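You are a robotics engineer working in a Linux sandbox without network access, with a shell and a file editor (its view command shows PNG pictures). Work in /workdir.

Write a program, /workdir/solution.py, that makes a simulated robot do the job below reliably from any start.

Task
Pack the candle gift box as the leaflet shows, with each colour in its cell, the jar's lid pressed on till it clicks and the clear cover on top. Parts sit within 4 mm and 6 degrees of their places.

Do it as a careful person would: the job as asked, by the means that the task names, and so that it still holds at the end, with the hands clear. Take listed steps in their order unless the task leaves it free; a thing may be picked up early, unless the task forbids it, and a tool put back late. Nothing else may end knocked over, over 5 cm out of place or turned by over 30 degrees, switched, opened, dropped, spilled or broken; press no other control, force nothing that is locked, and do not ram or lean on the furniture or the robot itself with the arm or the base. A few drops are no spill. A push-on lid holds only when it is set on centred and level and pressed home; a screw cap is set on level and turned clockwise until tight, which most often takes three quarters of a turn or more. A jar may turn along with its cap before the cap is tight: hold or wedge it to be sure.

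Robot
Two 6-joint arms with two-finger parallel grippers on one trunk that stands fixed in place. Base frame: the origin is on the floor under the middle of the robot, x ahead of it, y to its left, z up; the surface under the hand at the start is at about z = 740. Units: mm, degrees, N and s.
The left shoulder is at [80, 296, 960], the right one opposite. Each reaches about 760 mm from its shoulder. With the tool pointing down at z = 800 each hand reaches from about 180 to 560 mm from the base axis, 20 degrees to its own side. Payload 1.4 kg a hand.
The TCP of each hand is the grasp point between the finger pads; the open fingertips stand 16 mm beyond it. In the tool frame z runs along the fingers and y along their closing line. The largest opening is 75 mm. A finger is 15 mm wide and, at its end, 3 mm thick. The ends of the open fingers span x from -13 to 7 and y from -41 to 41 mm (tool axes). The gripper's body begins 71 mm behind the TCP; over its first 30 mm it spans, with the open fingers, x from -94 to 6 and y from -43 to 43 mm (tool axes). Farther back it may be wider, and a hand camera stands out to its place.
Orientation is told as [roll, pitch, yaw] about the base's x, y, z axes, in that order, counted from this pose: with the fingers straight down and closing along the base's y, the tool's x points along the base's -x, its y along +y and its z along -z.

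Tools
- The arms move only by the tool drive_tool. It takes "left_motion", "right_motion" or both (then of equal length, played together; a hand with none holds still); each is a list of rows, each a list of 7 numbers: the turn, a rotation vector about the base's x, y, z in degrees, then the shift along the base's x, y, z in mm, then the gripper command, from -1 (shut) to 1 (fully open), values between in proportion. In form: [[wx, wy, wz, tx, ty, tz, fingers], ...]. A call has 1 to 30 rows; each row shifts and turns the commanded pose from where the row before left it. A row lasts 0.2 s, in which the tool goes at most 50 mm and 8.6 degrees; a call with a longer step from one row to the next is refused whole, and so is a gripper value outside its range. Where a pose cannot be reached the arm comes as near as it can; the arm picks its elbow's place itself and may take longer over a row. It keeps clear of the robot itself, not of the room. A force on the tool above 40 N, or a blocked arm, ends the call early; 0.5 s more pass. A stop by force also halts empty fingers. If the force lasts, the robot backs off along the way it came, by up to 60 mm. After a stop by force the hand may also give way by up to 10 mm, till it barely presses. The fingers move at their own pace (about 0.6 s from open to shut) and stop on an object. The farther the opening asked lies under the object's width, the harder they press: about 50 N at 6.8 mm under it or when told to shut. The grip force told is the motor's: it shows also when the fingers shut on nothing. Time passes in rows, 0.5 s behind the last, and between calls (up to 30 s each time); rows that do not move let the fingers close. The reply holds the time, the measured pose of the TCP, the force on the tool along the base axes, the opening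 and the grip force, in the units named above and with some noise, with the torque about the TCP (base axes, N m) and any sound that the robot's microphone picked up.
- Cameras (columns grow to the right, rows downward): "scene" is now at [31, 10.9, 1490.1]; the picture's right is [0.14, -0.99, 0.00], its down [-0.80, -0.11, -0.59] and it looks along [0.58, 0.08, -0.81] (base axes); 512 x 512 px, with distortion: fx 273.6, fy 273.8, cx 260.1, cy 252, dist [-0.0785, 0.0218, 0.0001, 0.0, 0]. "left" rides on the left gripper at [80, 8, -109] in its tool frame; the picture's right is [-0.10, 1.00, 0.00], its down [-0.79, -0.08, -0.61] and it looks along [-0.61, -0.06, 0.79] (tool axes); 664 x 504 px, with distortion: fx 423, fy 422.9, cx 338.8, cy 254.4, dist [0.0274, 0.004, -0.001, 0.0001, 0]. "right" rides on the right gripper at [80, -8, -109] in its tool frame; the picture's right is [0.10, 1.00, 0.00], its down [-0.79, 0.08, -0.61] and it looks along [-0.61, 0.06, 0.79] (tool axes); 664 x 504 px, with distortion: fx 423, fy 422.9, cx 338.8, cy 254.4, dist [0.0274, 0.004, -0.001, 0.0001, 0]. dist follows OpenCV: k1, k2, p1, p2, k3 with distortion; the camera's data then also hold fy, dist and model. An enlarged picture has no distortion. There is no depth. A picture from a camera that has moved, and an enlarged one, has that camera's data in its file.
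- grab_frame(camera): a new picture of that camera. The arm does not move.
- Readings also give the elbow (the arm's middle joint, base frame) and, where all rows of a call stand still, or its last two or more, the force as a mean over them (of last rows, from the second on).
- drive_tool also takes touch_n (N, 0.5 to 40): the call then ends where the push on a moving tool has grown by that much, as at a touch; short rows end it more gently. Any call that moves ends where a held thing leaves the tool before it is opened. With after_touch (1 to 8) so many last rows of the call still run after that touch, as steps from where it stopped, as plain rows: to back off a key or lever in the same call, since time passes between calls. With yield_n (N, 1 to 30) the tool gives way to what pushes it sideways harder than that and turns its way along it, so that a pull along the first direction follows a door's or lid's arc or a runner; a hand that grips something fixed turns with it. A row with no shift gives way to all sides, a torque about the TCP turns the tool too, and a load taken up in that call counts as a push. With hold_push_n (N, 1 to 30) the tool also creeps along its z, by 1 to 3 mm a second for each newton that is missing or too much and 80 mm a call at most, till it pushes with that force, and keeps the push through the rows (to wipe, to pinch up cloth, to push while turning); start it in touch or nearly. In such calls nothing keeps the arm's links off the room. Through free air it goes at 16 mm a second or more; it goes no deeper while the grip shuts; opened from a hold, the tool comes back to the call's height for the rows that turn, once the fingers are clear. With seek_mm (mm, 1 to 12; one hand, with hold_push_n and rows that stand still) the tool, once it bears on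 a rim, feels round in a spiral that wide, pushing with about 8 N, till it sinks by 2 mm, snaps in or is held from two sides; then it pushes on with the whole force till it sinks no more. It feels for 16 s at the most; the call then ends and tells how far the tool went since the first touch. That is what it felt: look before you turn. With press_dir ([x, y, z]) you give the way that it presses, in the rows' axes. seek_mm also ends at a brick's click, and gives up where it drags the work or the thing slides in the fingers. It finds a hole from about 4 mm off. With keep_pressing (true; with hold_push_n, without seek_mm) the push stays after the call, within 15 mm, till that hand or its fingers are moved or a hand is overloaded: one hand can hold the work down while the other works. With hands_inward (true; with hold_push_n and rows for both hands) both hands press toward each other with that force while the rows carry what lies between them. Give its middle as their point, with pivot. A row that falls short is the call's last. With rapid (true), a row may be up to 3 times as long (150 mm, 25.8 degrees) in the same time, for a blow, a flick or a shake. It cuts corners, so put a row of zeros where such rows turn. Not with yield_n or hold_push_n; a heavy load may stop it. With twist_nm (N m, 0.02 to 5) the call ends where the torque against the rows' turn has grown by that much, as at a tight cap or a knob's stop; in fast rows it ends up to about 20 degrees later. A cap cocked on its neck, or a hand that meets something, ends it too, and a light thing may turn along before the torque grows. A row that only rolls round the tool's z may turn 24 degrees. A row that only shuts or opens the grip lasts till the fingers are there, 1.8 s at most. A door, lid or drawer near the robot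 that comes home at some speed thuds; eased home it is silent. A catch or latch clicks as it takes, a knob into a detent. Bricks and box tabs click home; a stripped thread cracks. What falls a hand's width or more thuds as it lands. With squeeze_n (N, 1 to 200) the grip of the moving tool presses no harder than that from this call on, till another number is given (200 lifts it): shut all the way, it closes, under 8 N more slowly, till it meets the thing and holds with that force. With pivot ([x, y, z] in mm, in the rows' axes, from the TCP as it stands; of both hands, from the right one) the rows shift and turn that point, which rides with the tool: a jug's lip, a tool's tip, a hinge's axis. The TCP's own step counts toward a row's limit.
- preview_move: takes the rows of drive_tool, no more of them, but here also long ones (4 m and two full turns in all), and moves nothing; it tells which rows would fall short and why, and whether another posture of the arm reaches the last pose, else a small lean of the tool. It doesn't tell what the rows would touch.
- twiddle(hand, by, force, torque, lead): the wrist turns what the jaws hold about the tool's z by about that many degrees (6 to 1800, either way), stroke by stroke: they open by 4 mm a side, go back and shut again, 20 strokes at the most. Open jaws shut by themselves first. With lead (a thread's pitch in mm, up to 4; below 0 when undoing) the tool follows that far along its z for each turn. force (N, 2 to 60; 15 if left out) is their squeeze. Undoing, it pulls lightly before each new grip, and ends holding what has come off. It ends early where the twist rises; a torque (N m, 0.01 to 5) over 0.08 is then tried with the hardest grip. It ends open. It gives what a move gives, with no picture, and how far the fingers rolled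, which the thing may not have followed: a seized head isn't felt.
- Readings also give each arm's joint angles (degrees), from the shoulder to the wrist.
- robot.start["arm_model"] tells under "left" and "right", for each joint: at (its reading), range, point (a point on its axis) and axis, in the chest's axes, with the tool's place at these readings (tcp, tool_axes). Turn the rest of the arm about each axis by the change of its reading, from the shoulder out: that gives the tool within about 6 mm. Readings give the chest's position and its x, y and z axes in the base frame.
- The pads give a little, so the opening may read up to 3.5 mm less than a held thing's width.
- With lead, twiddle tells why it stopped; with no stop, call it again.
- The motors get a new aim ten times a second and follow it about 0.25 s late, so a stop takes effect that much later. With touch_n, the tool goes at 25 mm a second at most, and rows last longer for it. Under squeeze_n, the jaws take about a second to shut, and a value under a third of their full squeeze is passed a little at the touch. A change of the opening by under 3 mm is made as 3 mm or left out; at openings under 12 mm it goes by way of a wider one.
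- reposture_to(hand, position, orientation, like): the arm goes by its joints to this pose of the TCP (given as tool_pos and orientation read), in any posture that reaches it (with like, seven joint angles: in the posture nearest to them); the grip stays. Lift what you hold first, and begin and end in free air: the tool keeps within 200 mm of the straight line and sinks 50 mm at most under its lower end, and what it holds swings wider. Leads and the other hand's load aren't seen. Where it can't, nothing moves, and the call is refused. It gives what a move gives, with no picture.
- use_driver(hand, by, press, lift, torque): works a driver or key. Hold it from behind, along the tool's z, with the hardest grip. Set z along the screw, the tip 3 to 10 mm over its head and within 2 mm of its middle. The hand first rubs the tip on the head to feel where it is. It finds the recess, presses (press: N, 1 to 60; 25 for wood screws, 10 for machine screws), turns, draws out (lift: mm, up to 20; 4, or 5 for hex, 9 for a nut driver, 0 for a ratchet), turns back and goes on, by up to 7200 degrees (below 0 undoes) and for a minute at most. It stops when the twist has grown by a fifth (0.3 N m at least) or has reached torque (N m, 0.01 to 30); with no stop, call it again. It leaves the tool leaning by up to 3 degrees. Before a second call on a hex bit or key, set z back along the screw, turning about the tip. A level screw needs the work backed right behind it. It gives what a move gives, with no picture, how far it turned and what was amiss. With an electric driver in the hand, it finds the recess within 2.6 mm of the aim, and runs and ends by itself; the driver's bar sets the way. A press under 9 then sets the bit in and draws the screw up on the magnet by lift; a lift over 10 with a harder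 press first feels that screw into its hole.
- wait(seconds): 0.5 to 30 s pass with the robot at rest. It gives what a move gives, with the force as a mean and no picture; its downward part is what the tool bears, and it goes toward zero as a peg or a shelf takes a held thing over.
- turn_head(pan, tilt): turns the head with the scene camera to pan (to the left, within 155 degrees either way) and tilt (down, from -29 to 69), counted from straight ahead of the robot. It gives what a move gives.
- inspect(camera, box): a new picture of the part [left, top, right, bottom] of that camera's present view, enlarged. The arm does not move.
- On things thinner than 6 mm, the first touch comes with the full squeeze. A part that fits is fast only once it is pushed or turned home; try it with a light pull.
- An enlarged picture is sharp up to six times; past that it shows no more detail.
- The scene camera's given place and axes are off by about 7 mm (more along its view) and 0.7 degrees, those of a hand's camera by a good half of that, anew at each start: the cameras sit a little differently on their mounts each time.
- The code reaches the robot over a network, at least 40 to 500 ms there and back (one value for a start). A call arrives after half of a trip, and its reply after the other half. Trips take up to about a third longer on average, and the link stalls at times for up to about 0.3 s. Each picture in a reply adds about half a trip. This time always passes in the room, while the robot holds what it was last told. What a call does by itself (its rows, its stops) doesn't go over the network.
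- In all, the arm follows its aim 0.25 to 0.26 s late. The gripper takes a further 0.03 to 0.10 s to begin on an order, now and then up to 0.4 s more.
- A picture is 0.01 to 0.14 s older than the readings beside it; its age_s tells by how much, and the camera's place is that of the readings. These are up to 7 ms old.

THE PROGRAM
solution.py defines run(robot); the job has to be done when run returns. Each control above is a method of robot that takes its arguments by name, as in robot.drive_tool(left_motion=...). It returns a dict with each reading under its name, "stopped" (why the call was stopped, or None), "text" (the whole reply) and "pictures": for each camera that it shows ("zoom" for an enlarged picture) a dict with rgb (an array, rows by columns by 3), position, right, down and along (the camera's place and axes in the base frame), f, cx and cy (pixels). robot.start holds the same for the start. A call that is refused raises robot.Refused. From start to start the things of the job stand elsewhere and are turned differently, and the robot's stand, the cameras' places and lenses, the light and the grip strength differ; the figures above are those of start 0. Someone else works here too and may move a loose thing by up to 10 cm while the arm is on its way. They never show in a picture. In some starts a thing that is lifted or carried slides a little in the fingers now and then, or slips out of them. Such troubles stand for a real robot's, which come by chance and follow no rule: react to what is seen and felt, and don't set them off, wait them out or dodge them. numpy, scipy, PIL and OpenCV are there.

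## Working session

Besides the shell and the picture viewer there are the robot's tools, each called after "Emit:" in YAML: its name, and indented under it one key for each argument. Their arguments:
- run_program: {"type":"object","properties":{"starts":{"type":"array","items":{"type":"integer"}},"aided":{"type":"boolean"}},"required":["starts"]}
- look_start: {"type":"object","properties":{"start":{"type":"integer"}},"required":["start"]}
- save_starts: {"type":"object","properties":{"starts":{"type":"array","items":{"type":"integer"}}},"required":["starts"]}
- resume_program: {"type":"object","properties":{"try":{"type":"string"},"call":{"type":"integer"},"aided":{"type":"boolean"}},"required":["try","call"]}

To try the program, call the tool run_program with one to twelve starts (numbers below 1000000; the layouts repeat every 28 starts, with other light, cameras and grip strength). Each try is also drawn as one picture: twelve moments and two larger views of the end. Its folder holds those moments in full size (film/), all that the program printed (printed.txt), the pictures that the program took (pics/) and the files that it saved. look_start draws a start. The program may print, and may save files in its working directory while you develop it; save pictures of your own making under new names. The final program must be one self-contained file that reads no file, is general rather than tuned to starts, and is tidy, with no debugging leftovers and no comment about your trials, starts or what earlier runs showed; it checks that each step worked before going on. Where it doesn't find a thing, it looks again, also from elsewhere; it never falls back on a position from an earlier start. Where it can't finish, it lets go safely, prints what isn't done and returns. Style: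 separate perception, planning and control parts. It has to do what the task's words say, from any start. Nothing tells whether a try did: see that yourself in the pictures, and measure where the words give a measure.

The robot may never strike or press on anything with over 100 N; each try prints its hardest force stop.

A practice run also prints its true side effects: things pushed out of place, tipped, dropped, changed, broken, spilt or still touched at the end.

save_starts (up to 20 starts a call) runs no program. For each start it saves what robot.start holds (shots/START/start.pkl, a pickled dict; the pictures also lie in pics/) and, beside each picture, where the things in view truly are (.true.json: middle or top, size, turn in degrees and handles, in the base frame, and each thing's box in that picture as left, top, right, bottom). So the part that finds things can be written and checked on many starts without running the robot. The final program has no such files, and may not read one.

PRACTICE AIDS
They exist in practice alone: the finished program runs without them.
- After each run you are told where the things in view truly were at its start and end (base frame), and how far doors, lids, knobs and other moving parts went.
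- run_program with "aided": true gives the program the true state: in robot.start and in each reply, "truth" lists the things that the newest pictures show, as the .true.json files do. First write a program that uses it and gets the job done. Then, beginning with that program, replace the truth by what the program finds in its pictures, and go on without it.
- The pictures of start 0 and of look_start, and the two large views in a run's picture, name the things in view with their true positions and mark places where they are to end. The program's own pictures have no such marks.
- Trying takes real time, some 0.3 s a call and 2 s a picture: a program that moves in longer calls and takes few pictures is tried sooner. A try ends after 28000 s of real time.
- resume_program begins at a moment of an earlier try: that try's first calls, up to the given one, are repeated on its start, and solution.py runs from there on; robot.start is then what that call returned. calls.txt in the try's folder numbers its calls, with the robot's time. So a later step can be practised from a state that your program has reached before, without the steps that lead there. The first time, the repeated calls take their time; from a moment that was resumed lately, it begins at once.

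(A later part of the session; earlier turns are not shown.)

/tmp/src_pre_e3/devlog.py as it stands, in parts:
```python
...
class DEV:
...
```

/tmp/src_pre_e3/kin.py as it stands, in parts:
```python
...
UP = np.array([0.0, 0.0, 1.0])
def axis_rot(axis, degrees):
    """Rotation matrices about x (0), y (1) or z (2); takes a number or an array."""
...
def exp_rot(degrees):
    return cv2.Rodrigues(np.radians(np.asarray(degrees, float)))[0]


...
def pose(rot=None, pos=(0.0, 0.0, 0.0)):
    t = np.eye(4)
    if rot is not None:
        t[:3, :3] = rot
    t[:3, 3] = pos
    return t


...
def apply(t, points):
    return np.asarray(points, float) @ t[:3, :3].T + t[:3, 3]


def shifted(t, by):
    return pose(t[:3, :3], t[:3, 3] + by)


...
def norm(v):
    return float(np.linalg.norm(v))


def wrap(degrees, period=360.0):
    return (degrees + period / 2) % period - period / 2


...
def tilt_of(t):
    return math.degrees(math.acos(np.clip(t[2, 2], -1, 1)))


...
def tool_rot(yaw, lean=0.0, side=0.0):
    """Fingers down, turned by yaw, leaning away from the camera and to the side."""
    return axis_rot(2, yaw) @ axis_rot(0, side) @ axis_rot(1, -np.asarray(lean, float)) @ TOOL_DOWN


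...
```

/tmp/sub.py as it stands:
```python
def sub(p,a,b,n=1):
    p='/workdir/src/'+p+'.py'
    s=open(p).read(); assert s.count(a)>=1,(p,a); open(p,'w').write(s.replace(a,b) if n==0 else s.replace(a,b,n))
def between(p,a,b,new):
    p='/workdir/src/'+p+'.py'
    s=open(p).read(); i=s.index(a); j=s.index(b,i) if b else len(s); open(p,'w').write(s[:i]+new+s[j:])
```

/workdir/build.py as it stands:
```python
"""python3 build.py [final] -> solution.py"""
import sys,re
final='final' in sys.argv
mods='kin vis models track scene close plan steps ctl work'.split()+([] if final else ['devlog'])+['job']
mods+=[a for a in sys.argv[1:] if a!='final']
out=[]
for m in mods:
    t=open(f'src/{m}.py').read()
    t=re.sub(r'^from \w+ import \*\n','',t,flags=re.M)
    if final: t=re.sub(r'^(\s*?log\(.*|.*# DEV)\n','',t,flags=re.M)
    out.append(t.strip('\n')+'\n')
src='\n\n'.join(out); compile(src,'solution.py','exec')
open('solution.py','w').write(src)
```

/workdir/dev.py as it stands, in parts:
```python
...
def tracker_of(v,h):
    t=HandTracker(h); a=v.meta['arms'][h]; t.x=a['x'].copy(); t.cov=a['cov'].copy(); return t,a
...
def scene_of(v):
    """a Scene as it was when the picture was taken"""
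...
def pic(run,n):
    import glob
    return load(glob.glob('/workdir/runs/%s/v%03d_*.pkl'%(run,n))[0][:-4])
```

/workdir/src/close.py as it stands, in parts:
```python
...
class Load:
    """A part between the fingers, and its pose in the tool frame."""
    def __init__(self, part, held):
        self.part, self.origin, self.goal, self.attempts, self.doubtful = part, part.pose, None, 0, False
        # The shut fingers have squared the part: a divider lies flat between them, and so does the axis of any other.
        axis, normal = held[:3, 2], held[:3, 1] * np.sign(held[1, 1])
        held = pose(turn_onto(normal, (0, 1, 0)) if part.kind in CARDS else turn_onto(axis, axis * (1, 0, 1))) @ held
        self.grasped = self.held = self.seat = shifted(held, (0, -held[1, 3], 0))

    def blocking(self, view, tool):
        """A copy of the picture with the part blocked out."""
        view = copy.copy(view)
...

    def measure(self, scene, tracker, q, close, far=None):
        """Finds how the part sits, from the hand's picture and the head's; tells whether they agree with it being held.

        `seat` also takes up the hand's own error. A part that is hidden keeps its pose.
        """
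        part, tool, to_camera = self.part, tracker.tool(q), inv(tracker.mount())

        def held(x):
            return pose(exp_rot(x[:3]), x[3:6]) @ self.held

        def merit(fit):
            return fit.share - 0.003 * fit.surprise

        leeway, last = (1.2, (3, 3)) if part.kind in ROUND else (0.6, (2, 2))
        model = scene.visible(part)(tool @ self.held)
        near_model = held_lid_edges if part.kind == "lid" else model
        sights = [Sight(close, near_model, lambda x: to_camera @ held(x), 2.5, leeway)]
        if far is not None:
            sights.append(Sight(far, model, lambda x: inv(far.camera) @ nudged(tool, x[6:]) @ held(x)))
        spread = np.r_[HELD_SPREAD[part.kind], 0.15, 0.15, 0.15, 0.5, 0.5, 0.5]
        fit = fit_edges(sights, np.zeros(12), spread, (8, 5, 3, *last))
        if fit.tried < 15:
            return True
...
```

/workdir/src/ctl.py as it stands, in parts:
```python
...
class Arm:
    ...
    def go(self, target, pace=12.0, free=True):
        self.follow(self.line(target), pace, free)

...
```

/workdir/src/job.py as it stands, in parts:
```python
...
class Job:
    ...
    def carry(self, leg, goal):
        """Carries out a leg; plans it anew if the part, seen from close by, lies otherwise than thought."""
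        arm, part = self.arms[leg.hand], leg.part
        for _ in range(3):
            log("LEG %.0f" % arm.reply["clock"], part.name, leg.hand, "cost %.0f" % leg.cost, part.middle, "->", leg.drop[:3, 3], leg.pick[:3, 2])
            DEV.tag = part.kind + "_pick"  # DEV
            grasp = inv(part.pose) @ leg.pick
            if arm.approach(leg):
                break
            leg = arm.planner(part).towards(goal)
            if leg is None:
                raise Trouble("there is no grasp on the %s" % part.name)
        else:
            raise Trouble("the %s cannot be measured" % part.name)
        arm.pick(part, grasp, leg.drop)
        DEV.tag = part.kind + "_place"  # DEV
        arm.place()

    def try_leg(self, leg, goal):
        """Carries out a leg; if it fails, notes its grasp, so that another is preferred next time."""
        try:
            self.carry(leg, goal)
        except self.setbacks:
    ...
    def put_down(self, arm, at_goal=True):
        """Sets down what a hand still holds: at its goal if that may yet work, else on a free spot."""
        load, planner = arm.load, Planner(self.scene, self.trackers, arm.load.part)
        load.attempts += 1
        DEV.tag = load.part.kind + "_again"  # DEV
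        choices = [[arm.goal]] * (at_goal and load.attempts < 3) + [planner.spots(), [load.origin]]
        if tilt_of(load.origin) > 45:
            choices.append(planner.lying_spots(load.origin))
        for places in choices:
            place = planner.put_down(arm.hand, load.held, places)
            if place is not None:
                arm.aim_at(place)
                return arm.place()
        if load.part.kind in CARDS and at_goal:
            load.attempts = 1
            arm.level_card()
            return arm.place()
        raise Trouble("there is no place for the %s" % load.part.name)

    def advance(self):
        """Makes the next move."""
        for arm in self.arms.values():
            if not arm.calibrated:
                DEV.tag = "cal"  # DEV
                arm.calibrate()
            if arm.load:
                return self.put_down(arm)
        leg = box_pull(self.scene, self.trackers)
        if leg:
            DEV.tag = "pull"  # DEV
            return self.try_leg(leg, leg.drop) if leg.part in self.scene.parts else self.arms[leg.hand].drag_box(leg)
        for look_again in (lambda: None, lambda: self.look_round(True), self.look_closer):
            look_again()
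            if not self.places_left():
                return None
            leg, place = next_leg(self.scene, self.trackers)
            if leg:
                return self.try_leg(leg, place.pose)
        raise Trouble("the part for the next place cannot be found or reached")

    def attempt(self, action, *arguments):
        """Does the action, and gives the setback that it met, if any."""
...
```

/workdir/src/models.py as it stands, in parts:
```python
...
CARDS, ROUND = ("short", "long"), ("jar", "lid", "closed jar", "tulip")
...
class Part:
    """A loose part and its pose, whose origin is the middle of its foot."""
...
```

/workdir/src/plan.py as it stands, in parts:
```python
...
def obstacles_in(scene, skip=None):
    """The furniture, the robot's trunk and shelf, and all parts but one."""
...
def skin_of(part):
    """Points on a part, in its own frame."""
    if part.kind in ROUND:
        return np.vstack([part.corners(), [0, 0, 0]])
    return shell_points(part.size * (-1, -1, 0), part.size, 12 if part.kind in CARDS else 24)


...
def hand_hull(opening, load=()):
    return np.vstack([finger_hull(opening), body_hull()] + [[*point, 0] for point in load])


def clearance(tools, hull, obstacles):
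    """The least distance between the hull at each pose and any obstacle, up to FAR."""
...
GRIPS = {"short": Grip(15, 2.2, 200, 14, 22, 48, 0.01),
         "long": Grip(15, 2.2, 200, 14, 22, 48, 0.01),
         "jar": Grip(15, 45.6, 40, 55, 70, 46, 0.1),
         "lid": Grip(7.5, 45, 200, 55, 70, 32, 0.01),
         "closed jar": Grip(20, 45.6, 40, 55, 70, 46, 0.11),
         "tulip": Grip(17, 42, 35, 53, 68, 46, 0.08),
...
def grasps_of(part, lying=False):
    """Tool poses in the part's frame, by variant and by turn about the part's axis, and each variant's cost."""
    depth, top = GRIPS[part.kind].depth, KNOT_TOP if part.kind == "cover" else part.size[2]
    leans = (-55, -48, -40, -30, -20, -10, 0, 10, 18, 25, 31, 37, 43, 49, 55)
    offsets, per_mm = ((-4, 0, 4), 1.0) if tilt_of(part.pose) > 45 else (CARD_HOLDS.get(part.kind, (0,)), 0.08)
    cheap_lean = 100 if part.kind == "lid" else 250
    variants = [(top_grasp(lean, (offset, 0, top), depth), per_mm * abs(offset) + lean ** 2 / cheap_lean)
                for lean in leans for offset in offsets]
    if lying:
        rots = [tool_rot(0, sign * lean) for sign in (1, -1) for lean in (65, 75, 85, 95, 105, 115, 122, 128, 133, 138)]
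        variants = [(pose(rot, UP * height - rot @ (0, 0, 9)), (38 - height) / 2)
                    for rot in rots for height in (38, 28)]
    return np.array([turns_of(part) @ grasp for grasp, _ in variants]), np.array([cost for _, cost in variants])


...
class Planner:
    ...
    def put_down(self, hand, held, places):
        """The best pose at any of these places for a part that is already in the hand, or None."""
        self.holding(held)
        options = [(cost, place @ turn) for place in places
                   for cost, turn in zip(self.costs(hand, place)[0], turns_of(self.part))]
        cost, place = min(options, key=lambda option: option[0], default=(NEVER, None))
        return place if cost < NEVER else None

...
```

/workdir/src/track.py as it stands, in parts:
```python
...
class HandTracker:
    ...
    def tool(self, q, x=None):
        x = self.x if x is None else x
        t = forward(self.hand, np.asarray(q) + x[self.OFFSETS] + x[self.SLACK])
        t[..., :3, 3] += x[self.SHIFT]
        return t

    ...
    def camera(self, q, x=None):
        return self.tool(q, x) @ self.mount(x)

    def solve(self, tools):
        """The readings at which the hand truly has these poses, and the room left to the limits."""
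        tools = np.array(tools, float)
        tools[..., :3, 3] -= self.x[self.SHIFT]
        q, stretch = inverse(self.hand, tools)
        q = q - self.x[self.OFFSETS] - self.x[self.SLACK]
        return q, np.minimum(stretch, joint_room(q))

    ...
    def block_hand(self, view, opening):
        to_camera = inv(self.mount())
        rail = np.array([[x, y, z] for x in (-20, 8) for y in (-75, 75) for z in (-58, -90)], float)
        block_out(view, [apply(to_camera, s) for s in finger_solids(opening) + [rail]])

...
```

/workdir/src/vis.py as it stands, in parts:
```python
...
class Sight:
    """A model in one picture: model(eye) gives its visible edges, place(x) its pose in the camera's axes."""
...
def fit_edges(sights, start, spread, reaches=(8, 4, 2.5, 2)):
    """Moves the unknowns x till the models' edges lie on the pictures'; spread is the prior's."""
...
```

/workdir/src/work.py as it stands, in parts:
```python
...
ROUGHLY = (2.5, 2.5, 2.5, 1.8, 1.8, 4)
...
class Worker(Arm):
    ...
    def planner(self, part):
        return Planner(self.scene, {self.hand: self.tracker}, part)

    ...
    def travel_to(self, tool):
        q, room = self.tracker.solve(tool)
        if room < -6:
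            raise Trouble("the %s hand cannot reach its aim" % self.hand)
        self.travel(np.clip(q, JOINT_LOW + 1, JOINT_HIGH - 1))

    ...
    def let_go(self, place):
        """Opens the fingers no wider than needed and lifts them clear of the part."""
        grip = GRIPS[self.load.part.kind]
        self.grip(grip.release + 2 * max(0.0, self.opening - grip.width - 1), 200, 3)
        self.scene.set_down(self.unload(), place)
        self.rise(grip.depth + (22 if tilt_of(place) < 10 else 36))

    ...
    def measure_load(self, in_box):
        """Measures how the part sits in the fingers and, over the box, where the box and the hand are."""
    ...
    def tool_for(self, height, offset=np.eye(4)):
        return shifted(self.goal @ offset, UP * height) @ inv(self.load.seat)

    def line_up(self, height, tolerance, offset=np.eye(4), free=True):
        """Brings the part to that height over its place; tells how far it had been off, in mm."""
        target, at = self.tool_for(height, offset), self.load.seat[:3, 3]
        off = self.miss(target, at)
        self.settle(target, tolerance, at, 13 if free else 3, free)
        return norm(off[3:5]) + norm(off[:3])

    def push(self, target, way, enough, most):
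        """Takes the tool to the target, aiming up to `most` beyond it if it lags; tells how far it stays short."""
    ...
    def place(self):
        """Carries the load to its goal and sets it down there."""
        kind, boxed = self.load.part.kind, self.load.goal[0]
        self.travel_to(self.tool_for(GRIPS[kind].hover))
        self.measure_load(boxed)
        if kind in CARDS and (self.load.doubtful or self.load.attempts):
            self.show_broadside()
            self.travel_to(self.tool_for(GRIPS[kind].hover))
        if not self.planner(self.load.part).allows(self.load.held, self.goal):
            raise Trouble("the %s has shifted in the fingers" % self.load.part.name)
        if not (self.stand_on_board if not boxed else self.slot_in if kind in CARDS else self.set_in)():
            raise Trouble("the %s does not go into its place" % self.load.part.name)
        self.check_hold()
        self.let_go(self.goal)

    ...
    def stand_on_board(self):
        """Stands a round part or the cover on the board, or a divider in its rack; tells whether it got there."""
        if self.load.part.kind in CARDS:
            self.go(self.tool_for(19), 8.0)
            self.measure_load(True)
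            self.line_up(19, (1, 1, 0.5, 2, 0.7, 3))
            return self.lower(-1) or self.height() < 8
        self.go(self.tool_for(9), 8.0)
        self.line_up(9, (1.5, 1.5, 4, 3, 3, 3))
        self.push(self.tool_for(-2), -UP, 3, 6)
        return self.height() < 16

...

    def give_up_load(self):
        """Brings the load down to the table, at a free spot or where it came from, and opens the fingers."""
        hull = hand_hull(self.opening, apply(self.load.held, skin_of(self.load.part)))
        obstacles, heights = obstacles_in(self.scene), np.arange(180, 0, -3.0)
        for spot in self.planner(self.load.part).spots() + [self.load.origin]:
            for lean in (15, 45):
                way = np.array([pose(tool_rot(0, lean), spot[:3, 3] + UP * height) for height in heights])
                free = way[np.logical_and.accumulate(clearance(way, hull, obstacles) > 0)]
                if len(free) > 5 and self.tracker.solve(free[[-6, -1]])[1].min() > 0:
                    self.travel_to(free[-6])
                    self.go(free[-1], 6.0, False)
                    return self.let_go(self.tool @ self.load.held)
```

```bash
cd /workdir; cat devplan.py; cat /tmp/sub.py; grep -h "^LEG [0-9]* cover" runs/03[0-2]_start*/log.txt | cut -c1-140
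```

```text
import sys,time; sys.path.insert(0,'/workdir')
from replay import *
from plan import *
def truth_scene(st):
    b,tr=LAY[st]; sc=Scene(None); sc.box=pose(None,(*b,749)); sc.board=sc.box@pose(None,(-35,25,0))
    sc.leaflet=sc.board@pose(axis_rot(1,-60),(195,-35,-7)); sc.scheme=dict(zip(CELLS,[dict(o='orange',g='green',p='pink',b='blue')[c] for c in 'ogpbbpgo']))
    rng=np.random.default_rng(st)
    for t in tr:
        n=t['name']; c=np.array(t['centre'],float)
        k='short' if 'short' in n else 'long' if 'long' in n else 'tulip' if 'tulip' in n else 'jar' if 'white jar' in n else 'lid' if 'lid' in n else 'cover' if 'cover' in n else None
        if not k: continue
        p=Part(k,None,n.split()[0] if k=='tulip' else None); R=np.eye(3); h=p.size[2]/2
        if k=='cover': R=axis_rot(2,t['yaw']); h=45
        if k in ROUND:
            d,out=sc.board_depth(c); R=exp_rot(np.cross(UP,out)*t['tilt'])@axis_rot(2,rng.uniform(0,60))
        p.pose=pose(R,c-R[:,2]*h); sc.parts.append(p)
    return sc
def goals(sc):
    b=sc.box
    g=[(k,None,b@p) for k in CARDS for p in card_places(k)]+[('jar',None,b@pose(None,UP*5)),('lid',None,b@pose(None,UP*47))]
    g+=[('tulip',sc.scheme[c],b@pose(axis_rot(2,90),(*(PITCH*c),5))) for c in CELLS]
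    return g+[('cover',None,b@pose(axis_rot(2,90),UP*4))]
def desc(leg):
    def f(T): return '%d'%round(math.copysign(math.degrees(math.acos(-T[2,2])),-T[2,0]))
    return '%s%s(%.0f)'%(leg.hand[0].upper(),f(leg.pick),leg.cost)
if __name__=='__main__':
  for st in [int(a) for a in sys.argv[1:]] or range(20):
    sc=truth_scene(st); tk={h:HandTracker(h) for h in HANDS}; done=[]; out=[]; t0=time.time(); n=0
    for k,col,goal in goals(sc):
        s=(col or k)[:3]+':'
        for _ in range(5):
            legs=[Planner(sc,tk,p).towards(goal) for p in sc.parts if p.kind==k and p.colour==col and not any(p is d for d in done)]
            legs=[l for l in legs if l]
            if not legs: s+='FAIL'; break
            l=min(legs,key=lambda l:l.cost+100*(tilt_of(l.part.pose)>45)); l.part.pose=l.drop; s+=desc(l); n+=1
            if norm((l.drop-goal)[:3,3])<1: done.append(l.part); break
        else: s+='LOOP'
        out.append(s)
    print(st,LAY[st][0],'%d legs %.0fs'%(n,time.time()-t0),*out,flush=True)
def sub(p,a,b,n=1):
    p='/workdir/src/'+p+'.py'
    s=open(p).read(); assert s.count(a)>=1,(p,a); open(p,'w').write(s.replace(a,b) if n==0 else s.replace(a,b,n))
def between(p,a,b,new):
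    p='/workdir/src/'+p+'.py'
    s=open(p).read(); i=s.index(a); j=s.index(b,i) if b else len(s); open(p,'w').write(s[:i]+new+s[j:])
LEG 641 cover left cost 18 [475.33 360.44 784.99] -> [477.59 -35.47 753.  ] [ 0.55 -0.23 -0.8 ]
LEG 808 cover left cost 12 [406.17 457.59 782.03] -> [471.93  23.31 753.  ] [ 0.34 -0.23 -0.91]
LEG 560 cover left cost 12 [527.33 411.99 785.  ] -> [477.37  21.64 753.  ] [ 0.38 -0.19 -0.91]
LEG 718 cover left cost 5 [413.6  491.65 785.  ] -> [437.54 108.76 753.  ] [ 0.13  0.12 -0.98]
LEG 926 cover left cost 5 [414.5  490.44 785.  ] -> [437.54 108.76 753.  ] [ 0.13  0.12 -0.98]
LEG 835 cover left cost 124 [650.24 561.04 776.04] -> [519.29 427.68 749.  ] [ 0.72 -0.16 -0.67]
LEG 959 cover left cost 16 [524.   427.63 785.  ] -> [538.74  78.55 753.  ] [ 0.4   0.32 -0.86]
LEG 571 cover left cost 20 [517.81 511.94 781.52] -> [481.24 118.21 753.  ] [ 0.    0.47 -0.88]
LEG 922 cover left cost 8 [432.98 575.48 785.  ] -> [439.75 119.83 753.  ] [ 0.03  0.17 -0.98]
LEG 1025 cover left cost 8 [427.25 581.34 787.09] -> [439.75 119.83 753.  ] [ 0.01  0.2  -0.98]
LEG 310 cover left cost 12 [374.09 394.32 785.  ] -> [436.9  -39.32 753.  ] [ 0.09  0.41 -0.91]
LEG 627 cover left cost 18 [443.85 412.07 785.  ] -> [484.34 -38.64 753.  ] [ 0.07  0.6  -0.8 ]
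LEG 681 cover left cost 22 [555.71 423.71 785.  ] -> [534.59  18.82 753.  ] [ 0.66 -0.18 -0.73]
LEG 676 cover left cost 69 [529.46 456.82 785.  ] -> [524.94 407.59 749.  ] [ 0.24 -0.35 -0.91]
LEG 901 cover left cost 22 [529.61 408.25 785.  ] -> [545.27  59.45 753.  ] [ 0.67  0.14 -0.73]
LEG 579 cover left cost 23 [557.73 515.51 780.45] -> [489.16 113.32 753.  ] [-0.04  0.46 -0.89]
LEG 715 cover left cost 13 [404.05 442.49 785.  ] -> [475.38  20.86 753.  ] [ 0.06  0.42 -0.91]
LEG 291 cover left cost 9 [508.12 393.31 779.85] -> [427.48 -37.74 753.  ] [ 0.38  0.07 -0.92]
LEG 726 cover left cost 12 [413.28 396.81 785.  ] -> [483.16  10.81 753.  ] [ 0.17  0.39 -0.91]
LEG 387 cover left cost 8 [359.19 373.74 785.  ] -> [435.37 -32.25 753.  ] [-0.    0.31 -0.95]
LEG 769 cover left cost 6 [354.46 433.96 784.99] -> [430.48  66.85 753.  ] [ 0.17 -0.03 -0.98]
LEG 832 cover left cost 13 [537.74 505.75 785.  ] -> [524.99 123.86 753.  ] [ 0.23  0.35 -0.91]
LEG 709 cover left cost 24 [565.29 323.06 785.  ] -> [522.88 -29.37 753.  ] [ 0.75  0.02 -0.66]
LEG 623 cover left cost 17 [482.57 509.15 785.  ] -> [533.34  74.28 753.  ] [ 0.22  0.47 -0.86]
LEG 858 cover left cost 14 [509.54 510.09 780.72] -> [478.8   59.69 753.  ] [-0.    0.38 -0.92]
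LEG 841 cover left cost 23 [535.73 462.53 785.  ] -> [531.13  72.62 753.  ] [ 0.34  0.59 -0.73]
LEG 599 cover left cost 32 [441.21 344.22 784.99] -> [528.63 -45.68 753.  ] [ 0.71 -0.4  -0.57]
LEG 744 cover left cost 30 [685.24 456.31 780.78] -> [550.59  71.78 753.  ] [ 0.79  0.06 -0.61]
LEG 693 cover left cost 17 [475.25 364.92 785.  ] -> [477.57 -30.7  753.  ] [ 0.55 -0.23 -0.8 ]
LEG 710 cover left cost 12 [416.15 457.74 781.8 ] -> [475.56  22.77 753.  ] [ 0.34 -0.24 -0.91]
LEG 1026 cover left cost 9 [421.34 514.85 779.98] -> [484.94 114.5  753.  ] [ 0.13 -0.11 -0.99]
LEG 330 cover left cost 17 [481.65 349.76 785.  ] -> [484.89 -88.84 753.  ] [ 0.6   0.02 -0.8 ]
LEG 812 cover left cost 17 [486.81 350.73 785.  ] -> [484.88 -88.84 753.  ] [ 0.6   0.02 -0.8 ]
LEG 1458 cover left cost 126 [655.1  543.44 776.69] -> [521.78 413.41 749.  ] [ 0.72 -0.18 -0.67]
LEG 1548 cover left cost 105 [669.81 547.59 778.09] -> [521.78 413.41 749.  ] [ 0.78 -0.2  -0.59]
LEG 1597 cover left cost 16 [530.64 413.35 788.32] -> [532.21  63.83 753.  ] [ 0.49  0.1  -0.86]
LEG 550 cover left cost 20 [513.75 518.21 781.26] -> [480.91 124.91 753.  ] [-0.    0.47 -0.88]
LEG 762 cover left cost 8 [404.57 579.46 785.  ] -> [424.15 122.88 753.  ] [ 0.02  0.17 -0.98]
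LEG 380 cover left cost 11 [364.99 390.39 785.  ] -> [429.59 -40.34 753.  ] [ 0.09  0.41 -0.91]
LEG 471 cover left cost 18 [436.6  408.19 785.  ] -> [480.66 -43.04 753.  ] [ 0.06  0.6  -0.8 ]
LEG 893 cover left cost 23 [541.69 425.47 784.99] -> [522.4   21.52 753.  ] [ 0.66 -0.18 -0.73]
LEG 788 cover left cost 71 [511.18 469.32 785.  ] -> [507.12 419.73 749.  ] [ 0.24 -0.35 -0.91]
LEG 989 cover left cost 24 [508.64 418.72 785.  ] -> [536.67  74.8  753.  ] [ 0.66  0.18 -0.73]
LEG 823 cover left cost 23 [552.57 510.46 780.42] -> [485.81 107.35 753.  ] [-0.04  0.46 -0.88]
```

```bash
cd /workdir; cp -r src /tmp/src_034; python3 - <<'E'
import sys; sys.path.insert(0,'/tmp')
from sub import *
sub('plan','''    leans = (-55, -48, -40, -30, -20, -10, 0, 10, 18, 25, 31, 37, 43, 49, 55)
''','''    # Leaning far back, the fingers' broad roots would come down on the cover's top.
    leans = (-55, -48, -40) * (part.kind != "cover") + (-30, -20, -10, 0, 10, 18, 25, 31, 37, 43, 49, 55)
''')
sub('close','''        self.part, self.origin, self.goal, self.attempts, self.doubtful = part, part.pose, None, 0, False
''','''        self.part, self.origin, self.goal, self.attempts, self.doubtful = part, part.pose, None, 0, False
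        self.failed_at = []
''')
sub('close','''        self.grasped = self.held = self.seat = shifted(held, (0, -held[1, 3], 0))
''','''        self.grasped = self.held = self.seat = shifted(held, (0, -held[1, 3], 0))
        self.skew = wrap(math.degrees(math.atan2(held[1, 0], held[1, 1])), 180)
        self.askew = part.kind == "cover" and abs(self.skew) > 8
''')
sub('close','''    def measure(self, scene, tracker, q, close, far=None):
''','''    def follow_turn(self, close, to_camera):
        """Finds how far a cover that was taken askew has turned towards lying square between the fingers."""
        def fit_from(start):
            def held(x):
                return pose(exp_rot(x[:3]), x[3:]) @ start
            sight = Sight(close, cover_edges, lambda x: to_camera @ held(x), 2.5, 0.6)
            fit = fit_edges([sight], np.zeros(6), (5, 8, 5, 4, 2, 4), (14, 8, 5, 3, 2, 2))
            return fit.score, held(fit.x)

        fits = [fit_from(self.grasped @ pose(axis_rot(2, turn))) for turn in np.linspace(0, -self.skew, 9)]
        self.held = self.seat = max(fits, key=lambda fit: fit[0])[1]

    def measure(self, scene, tracker, q, close, far=None):
''')
sub('close','''        leeway, last = (1.2, (3, 3)) if part.kind in ROUND else (0.6, (2, 2))
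''','''        if self.askew:
            self.follow_turn(close, to_camera)
        leeway, last = (1.2, (3, 3)) if part.kind in ROUND else (0.6, (2, 2))
''')
sub('job','''        DEV.tag = part.kind + "_place"  # DEV
        arm.place()
''','''        DEV.tag = part.kind + "_place"  # DEV
        if arm.load.askew:
            arm.measure_load(False)
            self.put_down(arm)
        else:
            arm.place()
''')
sub('job','''        choices = [[arm.goal]] * (at_goal and load.attempts < 3) + [planner.spots(), [load.origin]]
''','''        spots = [spot for spot in planner.spots() if all(norm((spot - at)[:3, 3]) > 40 for at in load.failed_at)]
        choices = [[arm.goal]] * (at_goal and load.attempts < 3) + [spots, [load.origin]]
''')
sub('work','''        if not (self.stand_on_board if not boxed else self.slot_in if kind in CARDS else self.set_in)():
''','''        if not (self.stand_on_board if not boxed else self.slot_in if kind in CARDS else self.set_in)():
            self.load.failed_at.append(self.goal)
''')
sub('work','''        self.go(self.tool_for(9), 8.0)
''','''        if self.load.askew:
            self.line_up(GRIPS["cover"].hover, ROUGHLY)
        self.go(self.tool_for(9), 8.0)
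''')
between('work','    def give_up_load(self):',None,'''    def give_up_load(self):
        """Brings the load down, upright if it can, at a free spot or where it came from, and opens the fingers."""
        load = self.load
        hull = hand_hull(self.opening, apply(load.held, skin_of(load.part)))
        obstacles, heights = obstacles_in(self.scene), np.arange(180, 0, -3.0)
        upright = list(axis_rot(2, np.arange(0, 360, 30)) @ load.held[:3, :3].T)
        spots = self.planner(load.part).spots() + [load.origin]
        for rot, spot in itertools.product(upright + [tool_rot(0, 15), tool_rot(0, 45)], spots):
            way = np.array([pose(rot, spot[:3, 3] + UP * height) for height in heights])
            if self.tracker.solve(way)[1].max() > 0:
                free = way[np.logical_and.accumulate(clearance(way, hull, obstacles) > 0)]
                if len(free) > 5 and self.tracker.solve(free[[-6, -1]])[1].min() > 0:
                    self.travel_to(free[-6])
                    self.push(shifted(free[-1], -3 * UP), -UP, 3, 6)
                    return self.let_go(self.tool @ load.held)
''')
sub('job','''            if arm.load:
                self.attempt(self.put_down, arm, False)
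            if arm.load:
                self.attempt(arm.give_up_load)
''','''            if arm.load and self.attempt(self.put_down, arm, False):
                self.attempt(arm.back_off)
            if arm.load:
                self.attempt(arm.give_up_load)
''')
E
cat > src/coveronly.py <<'E'
_all_steps = leaflet_steps
def leaflet_steps(scene): return _all_steps(scene)[-1:]
PATIENCE = 8
E
python3 build.py coveronly; python3 /tmp/lint.py | head
```

```text
unused local board_edges eye
unused local leaflet_edges eye
unused def run
unused local report tr
attrs never read set()
undefined set()
2753 lines; >120: 9 >130: 7 max 208
['def log(*a): pass  # DEV', '        self.name = ""  # DEV', '        self.share = 0.0  # DEV', '        log("   learn", view.name, good, "blur %.1f score %.0f share %.2f surprise %.1f" % (blur, fit.score, fit.share, fit.surprise), fit.x)', '        log("   box", view.name, "score %.0f share %.2f" % (fit.score, fit.share), fit.x)', '        part.share = best[0]  # DEV', '    log("   sight", view.name, part.name, "score %.0f share %.2f surprise %.1f" % (fit.score, fit.share, fit.surprise), fit.x)', '        log("   load", close.name, far and far.name, "score %.0f share %.2f surprise %.1f" % (fit.score, fit.share, fit.surprise), fit.x[:6])', '        self.force = np.array(reply[h + "_contact_force"], float)  # DEV', '                log("STOP", stopped, [l for l in self.reply["text"].splitlines() if "reach" in l], aims[-1])', '            log("REFUSED reposture")', '            log("        step", step, self.q - before, miss)', '        log("      settle", tried, miss * tolerance)', '                log("   press", force, self.tool[:3, 3], self.force, self.sounds)', '        log("   travel", self.hand, "lack %.1f" % lack, len(path))', '        tool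 = self.tool  # DEV', '        log("   rise", gap(self.tool, tool))', '            log("   mounted", mounted, self.tracker.x[:15])', '        log("   gripped", self.opening, gap(part.pose @ grasp, self.tool))', '            log("   push", way, "%.1f" % beyond, self.miss(target, self.load.seat[:3, 3]), self.force)', '        log("   lower", height)', '        log("   loose", self.opening, self.reply[self.hand + "_gripper_force"])', '        log("   tight", self.opening, self.reply[self.hand + "_gripper_force"])', '        log("   closed", self.miss(self.tool_for(0), self.load.seat[:3, 3]))', '            log("   ends", end, self.height())', 'import pickle, copy', 'class DEV:', "    n=0; tag=''; arms={}; scene=None; truth=None; alltruth={}; last={}", "        sc=DEV.scene; tr=DEV.alltruth.get('survey')", "        log('SURVEY',len(sc.parts),'box',sc.box[:2,3],'%.2f'%yaw_of(sc.box))", '            if key not in DEV.last or norm(DEV.last[key]-loc[:3,3])>1 or p.share<ENOUGH[p.kind]+.07:', "                log('     ',p.name,loc[:3,3],'tilt %.1f yaw %.1f share %.2f'%(tilt_of(loc),yaw_of(loc),p.share))", '            DEV.last[key]=loc[:3,3]', "        pickle.dump(PLAYS,open('plays.pkl','wb'))", '                   load=a.load and (a.load.part.kind,a.load.part.colour,a.load.held.copy())) for h,a in DEV.arms.items()}', '    s=DEV.scene', "    name='v%03d_%s%s_%s'%(DEV.n,camera[0],'' if box is None else 'z',DEV.tag); DEV.n+=1", "    p.update(cam=camera,box=box,truth=r.get('truth'),arms=dev_state(),scene=scene_state())", "    pickle.dump(p,open(name+'.pkl','wb')); v.name=name[:4]", "LOG=open('log.txt','w',buffering=1)", 'def log(*a): print(*a,file=LOG)', "        PLAYS.append(dict(hand=self.hand,q0=q0,aim0=a0,aims=np.atleast_2d(aims).copy(),q=self.q.copy(),lead=self.lag.x.copy(),F=self.force.copy(),clock=self.reply['clock'],tag=DEV.tag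,w=self.opening,n=DEV.n))", "        if ex: log('      TEXT',*ex)", '        DEV.arms, DEV.scene = self.arms, self.scene  # DEV', '        DEV.tag = "survey"  # DEV', '        DEV.report()  # DEV', '        DEV.tag = "closer"  # DEV', '        DEV.report()  # DEV', '            log("LEG %.0f" % arm.reply["clock"], part.name, leg.hand, "cost %.0f" % leg.cost, part.middle, "->", leg.drop[:3, 3], leg.pick[:3, 2])', '            DEV.tag = part.kind + "_pick"  # DEV', '        DEV.tag = part.kind + "_place"  # DEV', '        DEV.tag = load.part.kind + "_again"  # DEV', '                DEV.tag = "cal"  # DEV', '            DEV.tag = "pull"  # DEV', '            log("TROUBLE", setback)', '    DEV.finish()  # DEV']
```

```bash
cd /workdir; cat > /tmp/skew2.py <<'E'
import sys,time; sys.path.insert(0,'/workdir')
from dev import *
import close as C
C.log=print
for run,n in (('030_start48',162),('032_start76',225),('034_start76',19),('034_start76',23),('034_start76',43),('034_start48',19),('034_start48',23),('034_start48',43)):
    v=pic(run,n); t,a=tracker_of(v,'left'); t.block_hand(v,a['opening']); sc=scene_of(v); v.camera=t.camera(a['q'])
    held=a['load'][2]; part=Part('cover',held); L=C.Load(part,held); t0=time.time()
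    ok=L.measure(sc,t,a['q'],v); h=L.held
    print(run,n,'skew %.0f'%L.skew,ok,'resid %.1f'%wrap(math.degrees(math.atan2(h[1,0],h[1,1])),180),'tilt %.1f'%tilt_of(t.tool(a['q'])@h),'%.1fs'%(time.time()-t0))
E
python3 /tmp/skew2.py
```

```text
   load  None score 92 share 0.60 surprise 0.0 [-0.02  0.02 -0.   -0.02 -0.03 -0.01]
030_start48 162 skew -53 True resid -15.5 tilt 1.2 0.3s
   load  None score 81 share 0.49 surprise 0.0 [-0.02  0.01  0.    0.04 -0.02 -0.06]
032_start76 225 skew -30 True resid -15.8 tilt 0.6 0.3s
   load  None score 84 share 0.59 surprise 0.2 [-0.    0.12  0.   -0.55  0.02  0.6 ]
034_start76 19 skew -54 True resid -0.0 tilt 0.9 0.3s
   load  None score 85 share 0.53 surprise 0.6 [-0.03  2.56  0.1  -3.21 -0.02 -0.52]
034_start76 23 skew -54 True resid -0.7 tilt 11.5 0.3s
   load  None score 45 share 0.24 surprise 0.7 [-0.21  5.51  0.17 -7.52  0.05 -2.  ]
034_start76 43 skew -54 False resid -25.3 tilt 4.6 1.5s
   load  None score 76 share 0.43 surprise 0.0 [-0.01  0.01  0.01 -0.   -0.02  0.  ]
034_start48 19 skew -53 True resid -28.3 tilt 1.7 0.3s
   load  None score 59 share 0.36 surprise 3.2 [-0.56  8.95  1.28 -0.28  0.1   2.11]
034_start48 23 skew -53 True resid -25.3 tilt 9.4 1.4s
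   load  None score 36 share 0.21 surprise 0.0 [ 0.01  0.04 -0.06 -0.01  0.   -0.02]
034_start48 43 skew -53 False resid -39.6 tilt 6.8 1.5s
```

Emit:
run_program:
  starts: [103,19,75,76,48,20]

```text
start 103: the program ran to its end; ended at 197 s after 97 calls; force stops 0; side effects: none; picture: runs/035_start103/film.png
truly, at the start (base frame, mm): short card divider middle [583.0, 295.0, 766.0], turned 0.0 degrees; short card divider middle [583.0, 262.0, 766.0], turned 0.0 degrees; long card divider middle [583.0, 229.0, 766.0], turned 0.0 degrees; long card divider middle [583.0, 196.0, 766.0], turned 0.0 degrees; pink tulip gift candle middle [407.0, -59.0, 776.0], turned -55.0 degrees; pink tulip gift candle middle [487.0, -93.0, 776.0], turned 2.0 degrees; green tulip gift candle middle [516.0, -236.0, 776.0], turned -4.0 degrees; green tulip gift candle middle [460.0, -334.0, 776.0], turned 15.0 degrees; orange tulip gift candle middle [531.0, -299.0, 776.0], turned 162.0 degrees; orange tulip gift candle middle [436.0, 105.0, 776.0], turned 142.0 degrees; blue tulip gift candle middle [541.0, -158.0, 776.0], turned 66.0 degrees; blue tulip gift candle middle [412.0, -135.0, 776.0], turned 37.0 degrees; white jar candle middle [373.0, -243.0, 768.0], turned 134.0 degrees; clear box cover middle [680.0, 451.0, 792.0], turned 5.0 degrees; wooden jar lid middle [642.0, -327.0, 757.0], turned 16.0 degrees
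truly, at the end (base frame, mm): short card divider middle [583.0, 295.0, 766.0], turned 0.0 degrees; short card divider middle [583.0, 262.0, 766.0], turned 0.0 degrees; long card divider middle [583.0, 229.0, 766.0], turned 0.0 degrees; long card divider middle [583.0, 196.0, 766.0], turned 0.0 degrees; pink tulip gift candle middle [407.0, -59.0, 776.0], turned -55.0 degrees; pink tulip gift candle middle [487.0, -93.0, 776.0], turned 2.0 degrees; green tulip gift candle middle [516.0, -236.0, 776.0], turned -4.0 degrees; green tulip gift candle middle [460.0, -334.0, 776.0], turned 15.0 degrees; orange tulip gift candle middle [531.0, -299.0, 776.0], turned 162.0 degrees; orange tulip gift candle middle [435.0, 210.0, 776.0], turned 150.0 degrees; blue tulip gift candle middle [541.0, -158.0, 776.0], turned 66.0 degrees; blue tulip gift candle middle [412.0, -135.0, 776.0], turned 37.0 degrees; white jar candle middle [373.0, -243.0, 768.0], turned 134.0 degrees; clear box cover middle [548.0, 65.0, 799.0], turned -90.0 degrees; wooden jar lid middle [642.0, -327.0, 757.0], turned 16.0 degrees
The gift box is packed.

start 19: the program ran to its end; ended at 183 s after 99 calls; force stops 0; side effects: none; picture: runs/035_start19/film.png
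truly, at the start (base frame, mm): short card divider middle [583.0, 295.0, 766.0], turned 0.0 degrees; short card divider middle [583.0, 262.0, 766.0], turned 0.0 degrees; long card divider middle [583.0, 229.0, 766.0], turned 0.0 degrees; long card divider middle [583.0, 196.0, 766.0], turned 0.0 degrees; pink tulip gift candle middle [407.0, -59.0, 776.0], turned -55.0 degrees; pink tulip gift candle middle [487.0, -93.0, 776.0], turned 2.0 degrees; green tulip gift candle middle [516.0, -236.0, 776.0], turned -4.0 degrees; green tulip gift candle middle [460.0, -334.0, 776.0], turned 15.0 degrees; orange tulip gift candle middle [531.0, -299.0, 776.0], turned 162.0 degrees; orange tulip gift candle middle [436.0, 105.0, 776.0], turned 142.0 degrees; blue tulip gift candle middle [541.0, -158.0, 776.0], turned 66.0 degrees; blue tulip gift candle middle [412.0, -135.0, 776.0], turned 37.0 degrees; white jar candle middle [373.0, -243.0, 768.0], turned 134.0 degrees; clear box cover middle [680.0, 452.0, 792.0], turned 5.0 degrees; wooden jar lid middle [642.0, -327.0, 757.0], turned 16.0 degrees
truly, at the end (base frame, mm): short card divider middle [583.0, 295.0, 766.0], turned 0.0 degrees; short card divider middle [583.0, 262.0, 766.0], turned 0.0 degrees; long card divider middle [583.0, 229.0, 766.0], turned 0.0 degrees; long card divider middle [583.0, 196.0, 766.0], turned 0.0 degrees; pink tulip gift candle middle [407.0, -59.0, 776.0], turned -55.0 degrees; pink tulip gift candle middle [487.0, -93.0, 776.0], turned 2.0 degrees; green tulip gift candle middle [516.0, -236.0, 776.0], turned -4.0 degrees; green tulip gift candle middle [460.0, -334.0, 776.0], turned 15.0 degrees; orange tulip gift candle middle [531.0, -299.0, 776.0], turned 162.0 degrees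; orange tulip gift candle middle [434.0, 209.0, 776.0], turned 150.0 degrees; blue tulip gift candle middle [541.0, -158.0, 776.0], turned 66.0 degrees; blue tulip gift candle middle [412.0, -135.0, 776.0], turned 37.0 degrees; white jar candle middle [373.0, -243.0, 768.0], turned 134.0 degrees; clear box cover middle [552.0, 66.0, 799.0], turned -89.0 degrees; wooden jar lid middle [642.0, -327.0, 757.0], turned 16.0 degrees
The gift box is packed.

start 75: the program ran to its end; ended at 208 s after 112 calls; force stops 0; side effects: none; picture: runs/035_start75/film.png
truly, at the start (base frame, mm): short card divider middle [583.0, 295.0, 766.0], turned 0.0 degrees; short card divider middle [583.0, 262.0, 766.0], turned 0.0 degrees; long card divider middle [583.0, 229.0, 766.0], turned 0.0 degrees; long card divider middle [583.0, 196.0, 766.0], turned 0.0 degrees; pink tulip gift candle middle [407.0, -59.0, 776.0], turned -55.0 degrees; pink tulip gift candle middle [487.0, -93.0, 776.0], turned 2.0 degrees; green tulip gift candle middle [516.0, -236.0, 776.0], turned -4.0 degrees; green tulip gift candle middle [460.0, -334.0, 776.0], turned 15.0 degrees; orange tulip gift candle middle [531.0, -299.0, 776.0], turned 162.0 degrees; orange tulip gift candle middle [436.0, 105.0, 776.0], turned 142.0 degrees; blue tulip gift candle middle [541.0, -158.0, 776.0], turned 66.0 degrees; blue tulip gift candle middle [412.0, -135.0, 776.0], turned 37.0 degrees; white jar candle middle [373.0, -243.0, 768.0], turned 134.0 degrees; clear box cover middle [680.0, 451.0, 792.0], turned 5.0 degrees; wooden jar lid middle [642.0, -327.0, 757.0], turned 16.0 degrees
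truly, at the end (base frame, mm): short card divider middle [583.0, 295.0, 766.0], turned 0.0 degrees; short card divider middle [583.0, 262.0, 766.0], turned 0.0 degrees; long card divider middle [583.0, 229.0, 766.0], turned 0.0 degrees; long card divider middle [583.0, 196.0, 766.0], turned 0.0 degrees; pink tulip gift candle middle [407.0, -59.0, 776.0], turned -55.0 degrees; pink tulip gift candle middle [487.0, -93.0, 776.0], turned 2.0 degrees; green tulip gift candle middle [516.0, -236.0, 776.0], turned -4.0 degrees; green tulip gift candle middle [460.0, -334.0, 776.0], turned 15.0 degrees; orange tulip gift candle middle [531.0, -299.0, 776.0], turned 162.0 degrees; orange tulip gift candle middle [435.0, 209.0, 776.0], turned 151.0 degrees; blue tulip gift candle middle [541.0, -158.0, 776.0], turned 66.0 degrees; blue tulip gift candle middle [412.0, -135.0, 776.0], turned 37.0 degrees; white jar candle middle [373.0, -243.0, 768.0], turned 134.0 degrees; clear box cover middle [550.0, 70.0, 799.0], turned -88.0 degrees; wooden jar lid middle [642.0, -327.0, 757.0], turned 16.0 degrees
The gift box is packed.

start 76: the program ran to its end; ended at 197 s after 90 calls; force stops 0; side effects: none; picture: runs/035_start76/film.png
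truly, at the start (base frame, mm): short card divider middle [533.0, 295.0, 766.0], turned 0.0 degrees; short card divider middle [533.0, 262.0, 766.0], turned 0.0 degrees; long card divider middle [533.0, 229.0, 766.0], turned 0.0 degrees; long card divider middle [533.0, 196.0, 766.0], turned 0.0 degrees; pink tulip gift candle middle [378.0, 94.0, 776.0], turned 41.0 degrees; pink tulip gift candle middle [357.0, -322.0, 776.0], turned 125.0 degrees; green tulip gift candle middle [566.0, -261.0, 776.0], turned -49.0 degrees; green tulip gift candle middle [717.0, -239.0, 760.0], turned -75.0 degrees; orange tulip gift candle middle [384.0, -151.0, 776.0], turned -158.0 degrees; orange tulip gift candle middle [326.0, -29.0, 767.0], turned 67.0 degrees; blue tulip gift candle middle [433.0, -406.0, 760.0], turned -175.0 degrees; blue tulip gift candle middle [524.0, -88.0, 776.0], turned 13.0 degrees; white jar candle middle [493.0, -185.0, 773.0], turned 165.0 degrees; clear box cover middle [645.0, 542.0, 791.0], turned -66.0 degrees; wooden jar lid middle [485.0, -267.0, 757.0], turned 94.0 degrees
truly, at the end (base frame, mm): short card divider middle [533.0, 295.0, 766.0], turned 0.0 degrees; short card divider middle [533.0, 262.0, 766.0], turned 0.0 degrees; long card divider middle [533.0, 229.0, 766.0], turned 0.0 degrees; long card divider middle [533.0, 196.0, 766.0], turned 0.0 degrees; pink tulip gift candle middle [378.0, 94.0, 776.0], turned 41.0 degrees; pink tulip gift candle middle [357.0, -322.0, 776.0], turned 125.0 degrees; green tulip gift candle middle [566.0, -261.0, 776.0], turned -49.0 degrees; green tulip gift candle middle [717.0, -239.0, 760.0], turned -75.0 degrees; orange tulip gift candle middle [384.0, -151.0, 776.0], turned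 -158.0 degrees; orange tulip gift candle middle [326.0, -29.0, 767.0], turned 67.0 degrees; blue tulip gift candle middle [433.0, -406.0, 760.0], turned -175.0 degrees; blue tulip gift candle middle [524.0, -88.0, 776.0], turned 13.0 degrees; white jar candle middle [493.0, -185.0, 773.0], turned 165.0 degrees; clear box cover middle [534.0, 65.0, 799.0], turned -90.0 degrees; wooden jar lid middle [485.0, -267.0, 757.0], turned 94.0 degrees
The gift box is packed.

start 48: the program ran to its end; ended at 163 s after 88 calls; force stops 0; side effects: none; picture: runs/035_start48/film.png
truly, at the start (base frame, mm): short card divider middle [533.0, 295.0, 766.0], turned 0.0 degrees; short card divider middle [533.0, 262.0, 766.0], turned 0.0 degrees; long card divider middle [533.0, 229.0, 766.0], turned 0.0 degrees; long card divider middle [533.0, 196.0, 766.0], turned 0.0 degrees; pink tulip gift candle middle [378.0, 94.0, 776.0], turned 41.0 degrees; pink tulip gift candle middle [357.0, -322.0, 776.0], turned 125.0 degrees; green tulip gift candle middle [566.0, -261.0, 776.0], turned -49.0 degrees; green tulip gift candle middle [717.0, -239.0, 760.0], turned -75.0 degrees; orange tulip gift candle middle [384.0, -151.0, 776.0], turned -158.0 degrees; orange tulip gift candle middle [326.0, -29.0, 767.0], turned 67.0 degrees; blue tulip gift candle middle [433.0, -406.0, 760.0], turned -175.0 degrees; blue tulip gift candle middle [524.0, -88.0, 776.0], turned 13.0 degrees; white jar candle middle [493.0, -185.0, 773.0], turned 165.0 degrees; clear box cover middle [645.0, 542.0, 791.0], turned -66.0 degrees; wooden jar lid middle [485.0, -267.0, 757.0], turned 94.0 degrees; gift box board middle [498.0, 90.0, 751.0], turned -90.0 degrees
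truly, at the end (base frame, mm): short card divider middle [533.0, 295.0, 766.0], turned 0.0 degrees; short card divider middle [533.0, 262.0, 766.0], turned 0.0 degrees; long card divider middle [533.0, 229.0, 766.0], turned 0.0 degrees; long card divider middle [533.0, 196.0, 766.0], turned 0.0 degrees; pink tulip gift candle middle [378.0, 94.0, 776.0], turned 41.0 degrees; pink tulip gift candle middle [357.0, -322.0, 776.0], turned 125.0 degrees; green tulip gift candle middle [566.0, -261.0, 776.0], turned -49.0 degrees; green tulip gift candle middle [717.0, -239.0, 760.0], turned -75.0 degrees; orange tulip gift candle middle [384.0, -151.0, 776.0], turned -158.0 degrees; orange tulip gift candle middle [326.0, -29.0, 767.0], turned 67.0 degrees; blue tulip gift candle middle [433.0, -406.0, 760.0], turned -175.0 degrees; blue tulip gift candle middle [524.0, -88.0, 776.0], turned 13.0 degrees; white jar candle middle [493.0, -185.0, 773.0], turned 165.0 degrees; clear box cover middle [532.0, 64.0, 799.0], turned -90.0 degrees; wooden jar lid middle [485.0, -267.0, 757.0], turned 94.0 degrees
The gift box is packed.

start 20: the program ran to its end; ended at 156 s after 85 calls; force stops 0; side effects: none; picture: runs/035_start20/film.png
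truly, at the start (base frame, mm): short card divider middle [533.0, 295.0, 766.0], turned 0.0 degrees; short card divider middle [533.0, 262.0, 766.0], turned 0.0 degrees; long card divider middle [533.0, 229.0, 766.0], turned 0.0 degrees; long card divider middle [533.0, 196.0, 766.0], turned 0.0 degrees; pink tulip gift candle middle [378.0, 94.0, 776.0], turned 41.0 degrees; pink tulip gift candle middle [357.0, -322.0, 776.0], turned 125.0 degrees; green tulip gift candle middle [566.0, -261.0, 776.0], turned -49.0 degrees; green tulip gift candle middle [717.0, -239.0, 760.0], turned -75.0 degrees; orange tulip gift candle middle [384.0, -151.0, 776.0], turned -158.0 degrees; orange tulip gift candle middle [326.0, -29.0, 767.0], turned 67.0 degrees; blue tulip gift candle middle [433.0, -406.0, 760.0], turned -175.0 degrees; blue tulip gift candle middle [524.0, -88.0, 776.0], turned 13.0 degrees; white jar candle middle [493.0, -185.0, 773.0], turned 165.0 degrees; clear box cover middle [645.0, 542.0, 791.0], turned -66.0 degrees; wooden jar lid middle [485.0, -267.0, 757.0], turned 94.0 degrees
truly, at the end (base frame, mm): short card divider middle [533.0, 295.0, 766.0], turned 0.0 degrees; short card divider middle [533.0, 262.0, 766.0], turned 0.0 degrees; long card divider middle [533.0, 229.0, 766.0], turned 0.0 degrees; long card divider middle [533.0, 196.0, 766.0], turned 0.0 degrees; pink tulip gift candle middle [378.0, 94.0, 776.0], turned 41.0 degrees; pink tulip gift candle middle [357.0, -322.0, 776.0], turned 125.0 degrees; green tulip gift candle middle [566.0, -261.0, 776.0], turned -49.0 degrees; green tulip gift candle middle [717.0, -239.0, 760.0], turned -75.0 degrees; orange tulip gift candle middle [384.0, -151.0, 776.0], turned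 -158.0 degrees; orange tulip gift candle middle [326.0, -29.0, 767.0], turned 67.0 degrees; blue tulip gift candle middle [433.0, -406.0, 760.0], turned -175.0 degrees; blue tulip gift candle middle [524.0, -88.0, 776.0], turned 13.0 degrees; white jar candle middle [493.0, -185.0, 773.0], turned 165.0 degrees; clear box cover middle [534.0, 65.0, 799.0], turned -90.0 degrees; wooden jar lid middle [485.0, -267.0, 757.0], turned 94.0 degrees
The gift box is packed.
```

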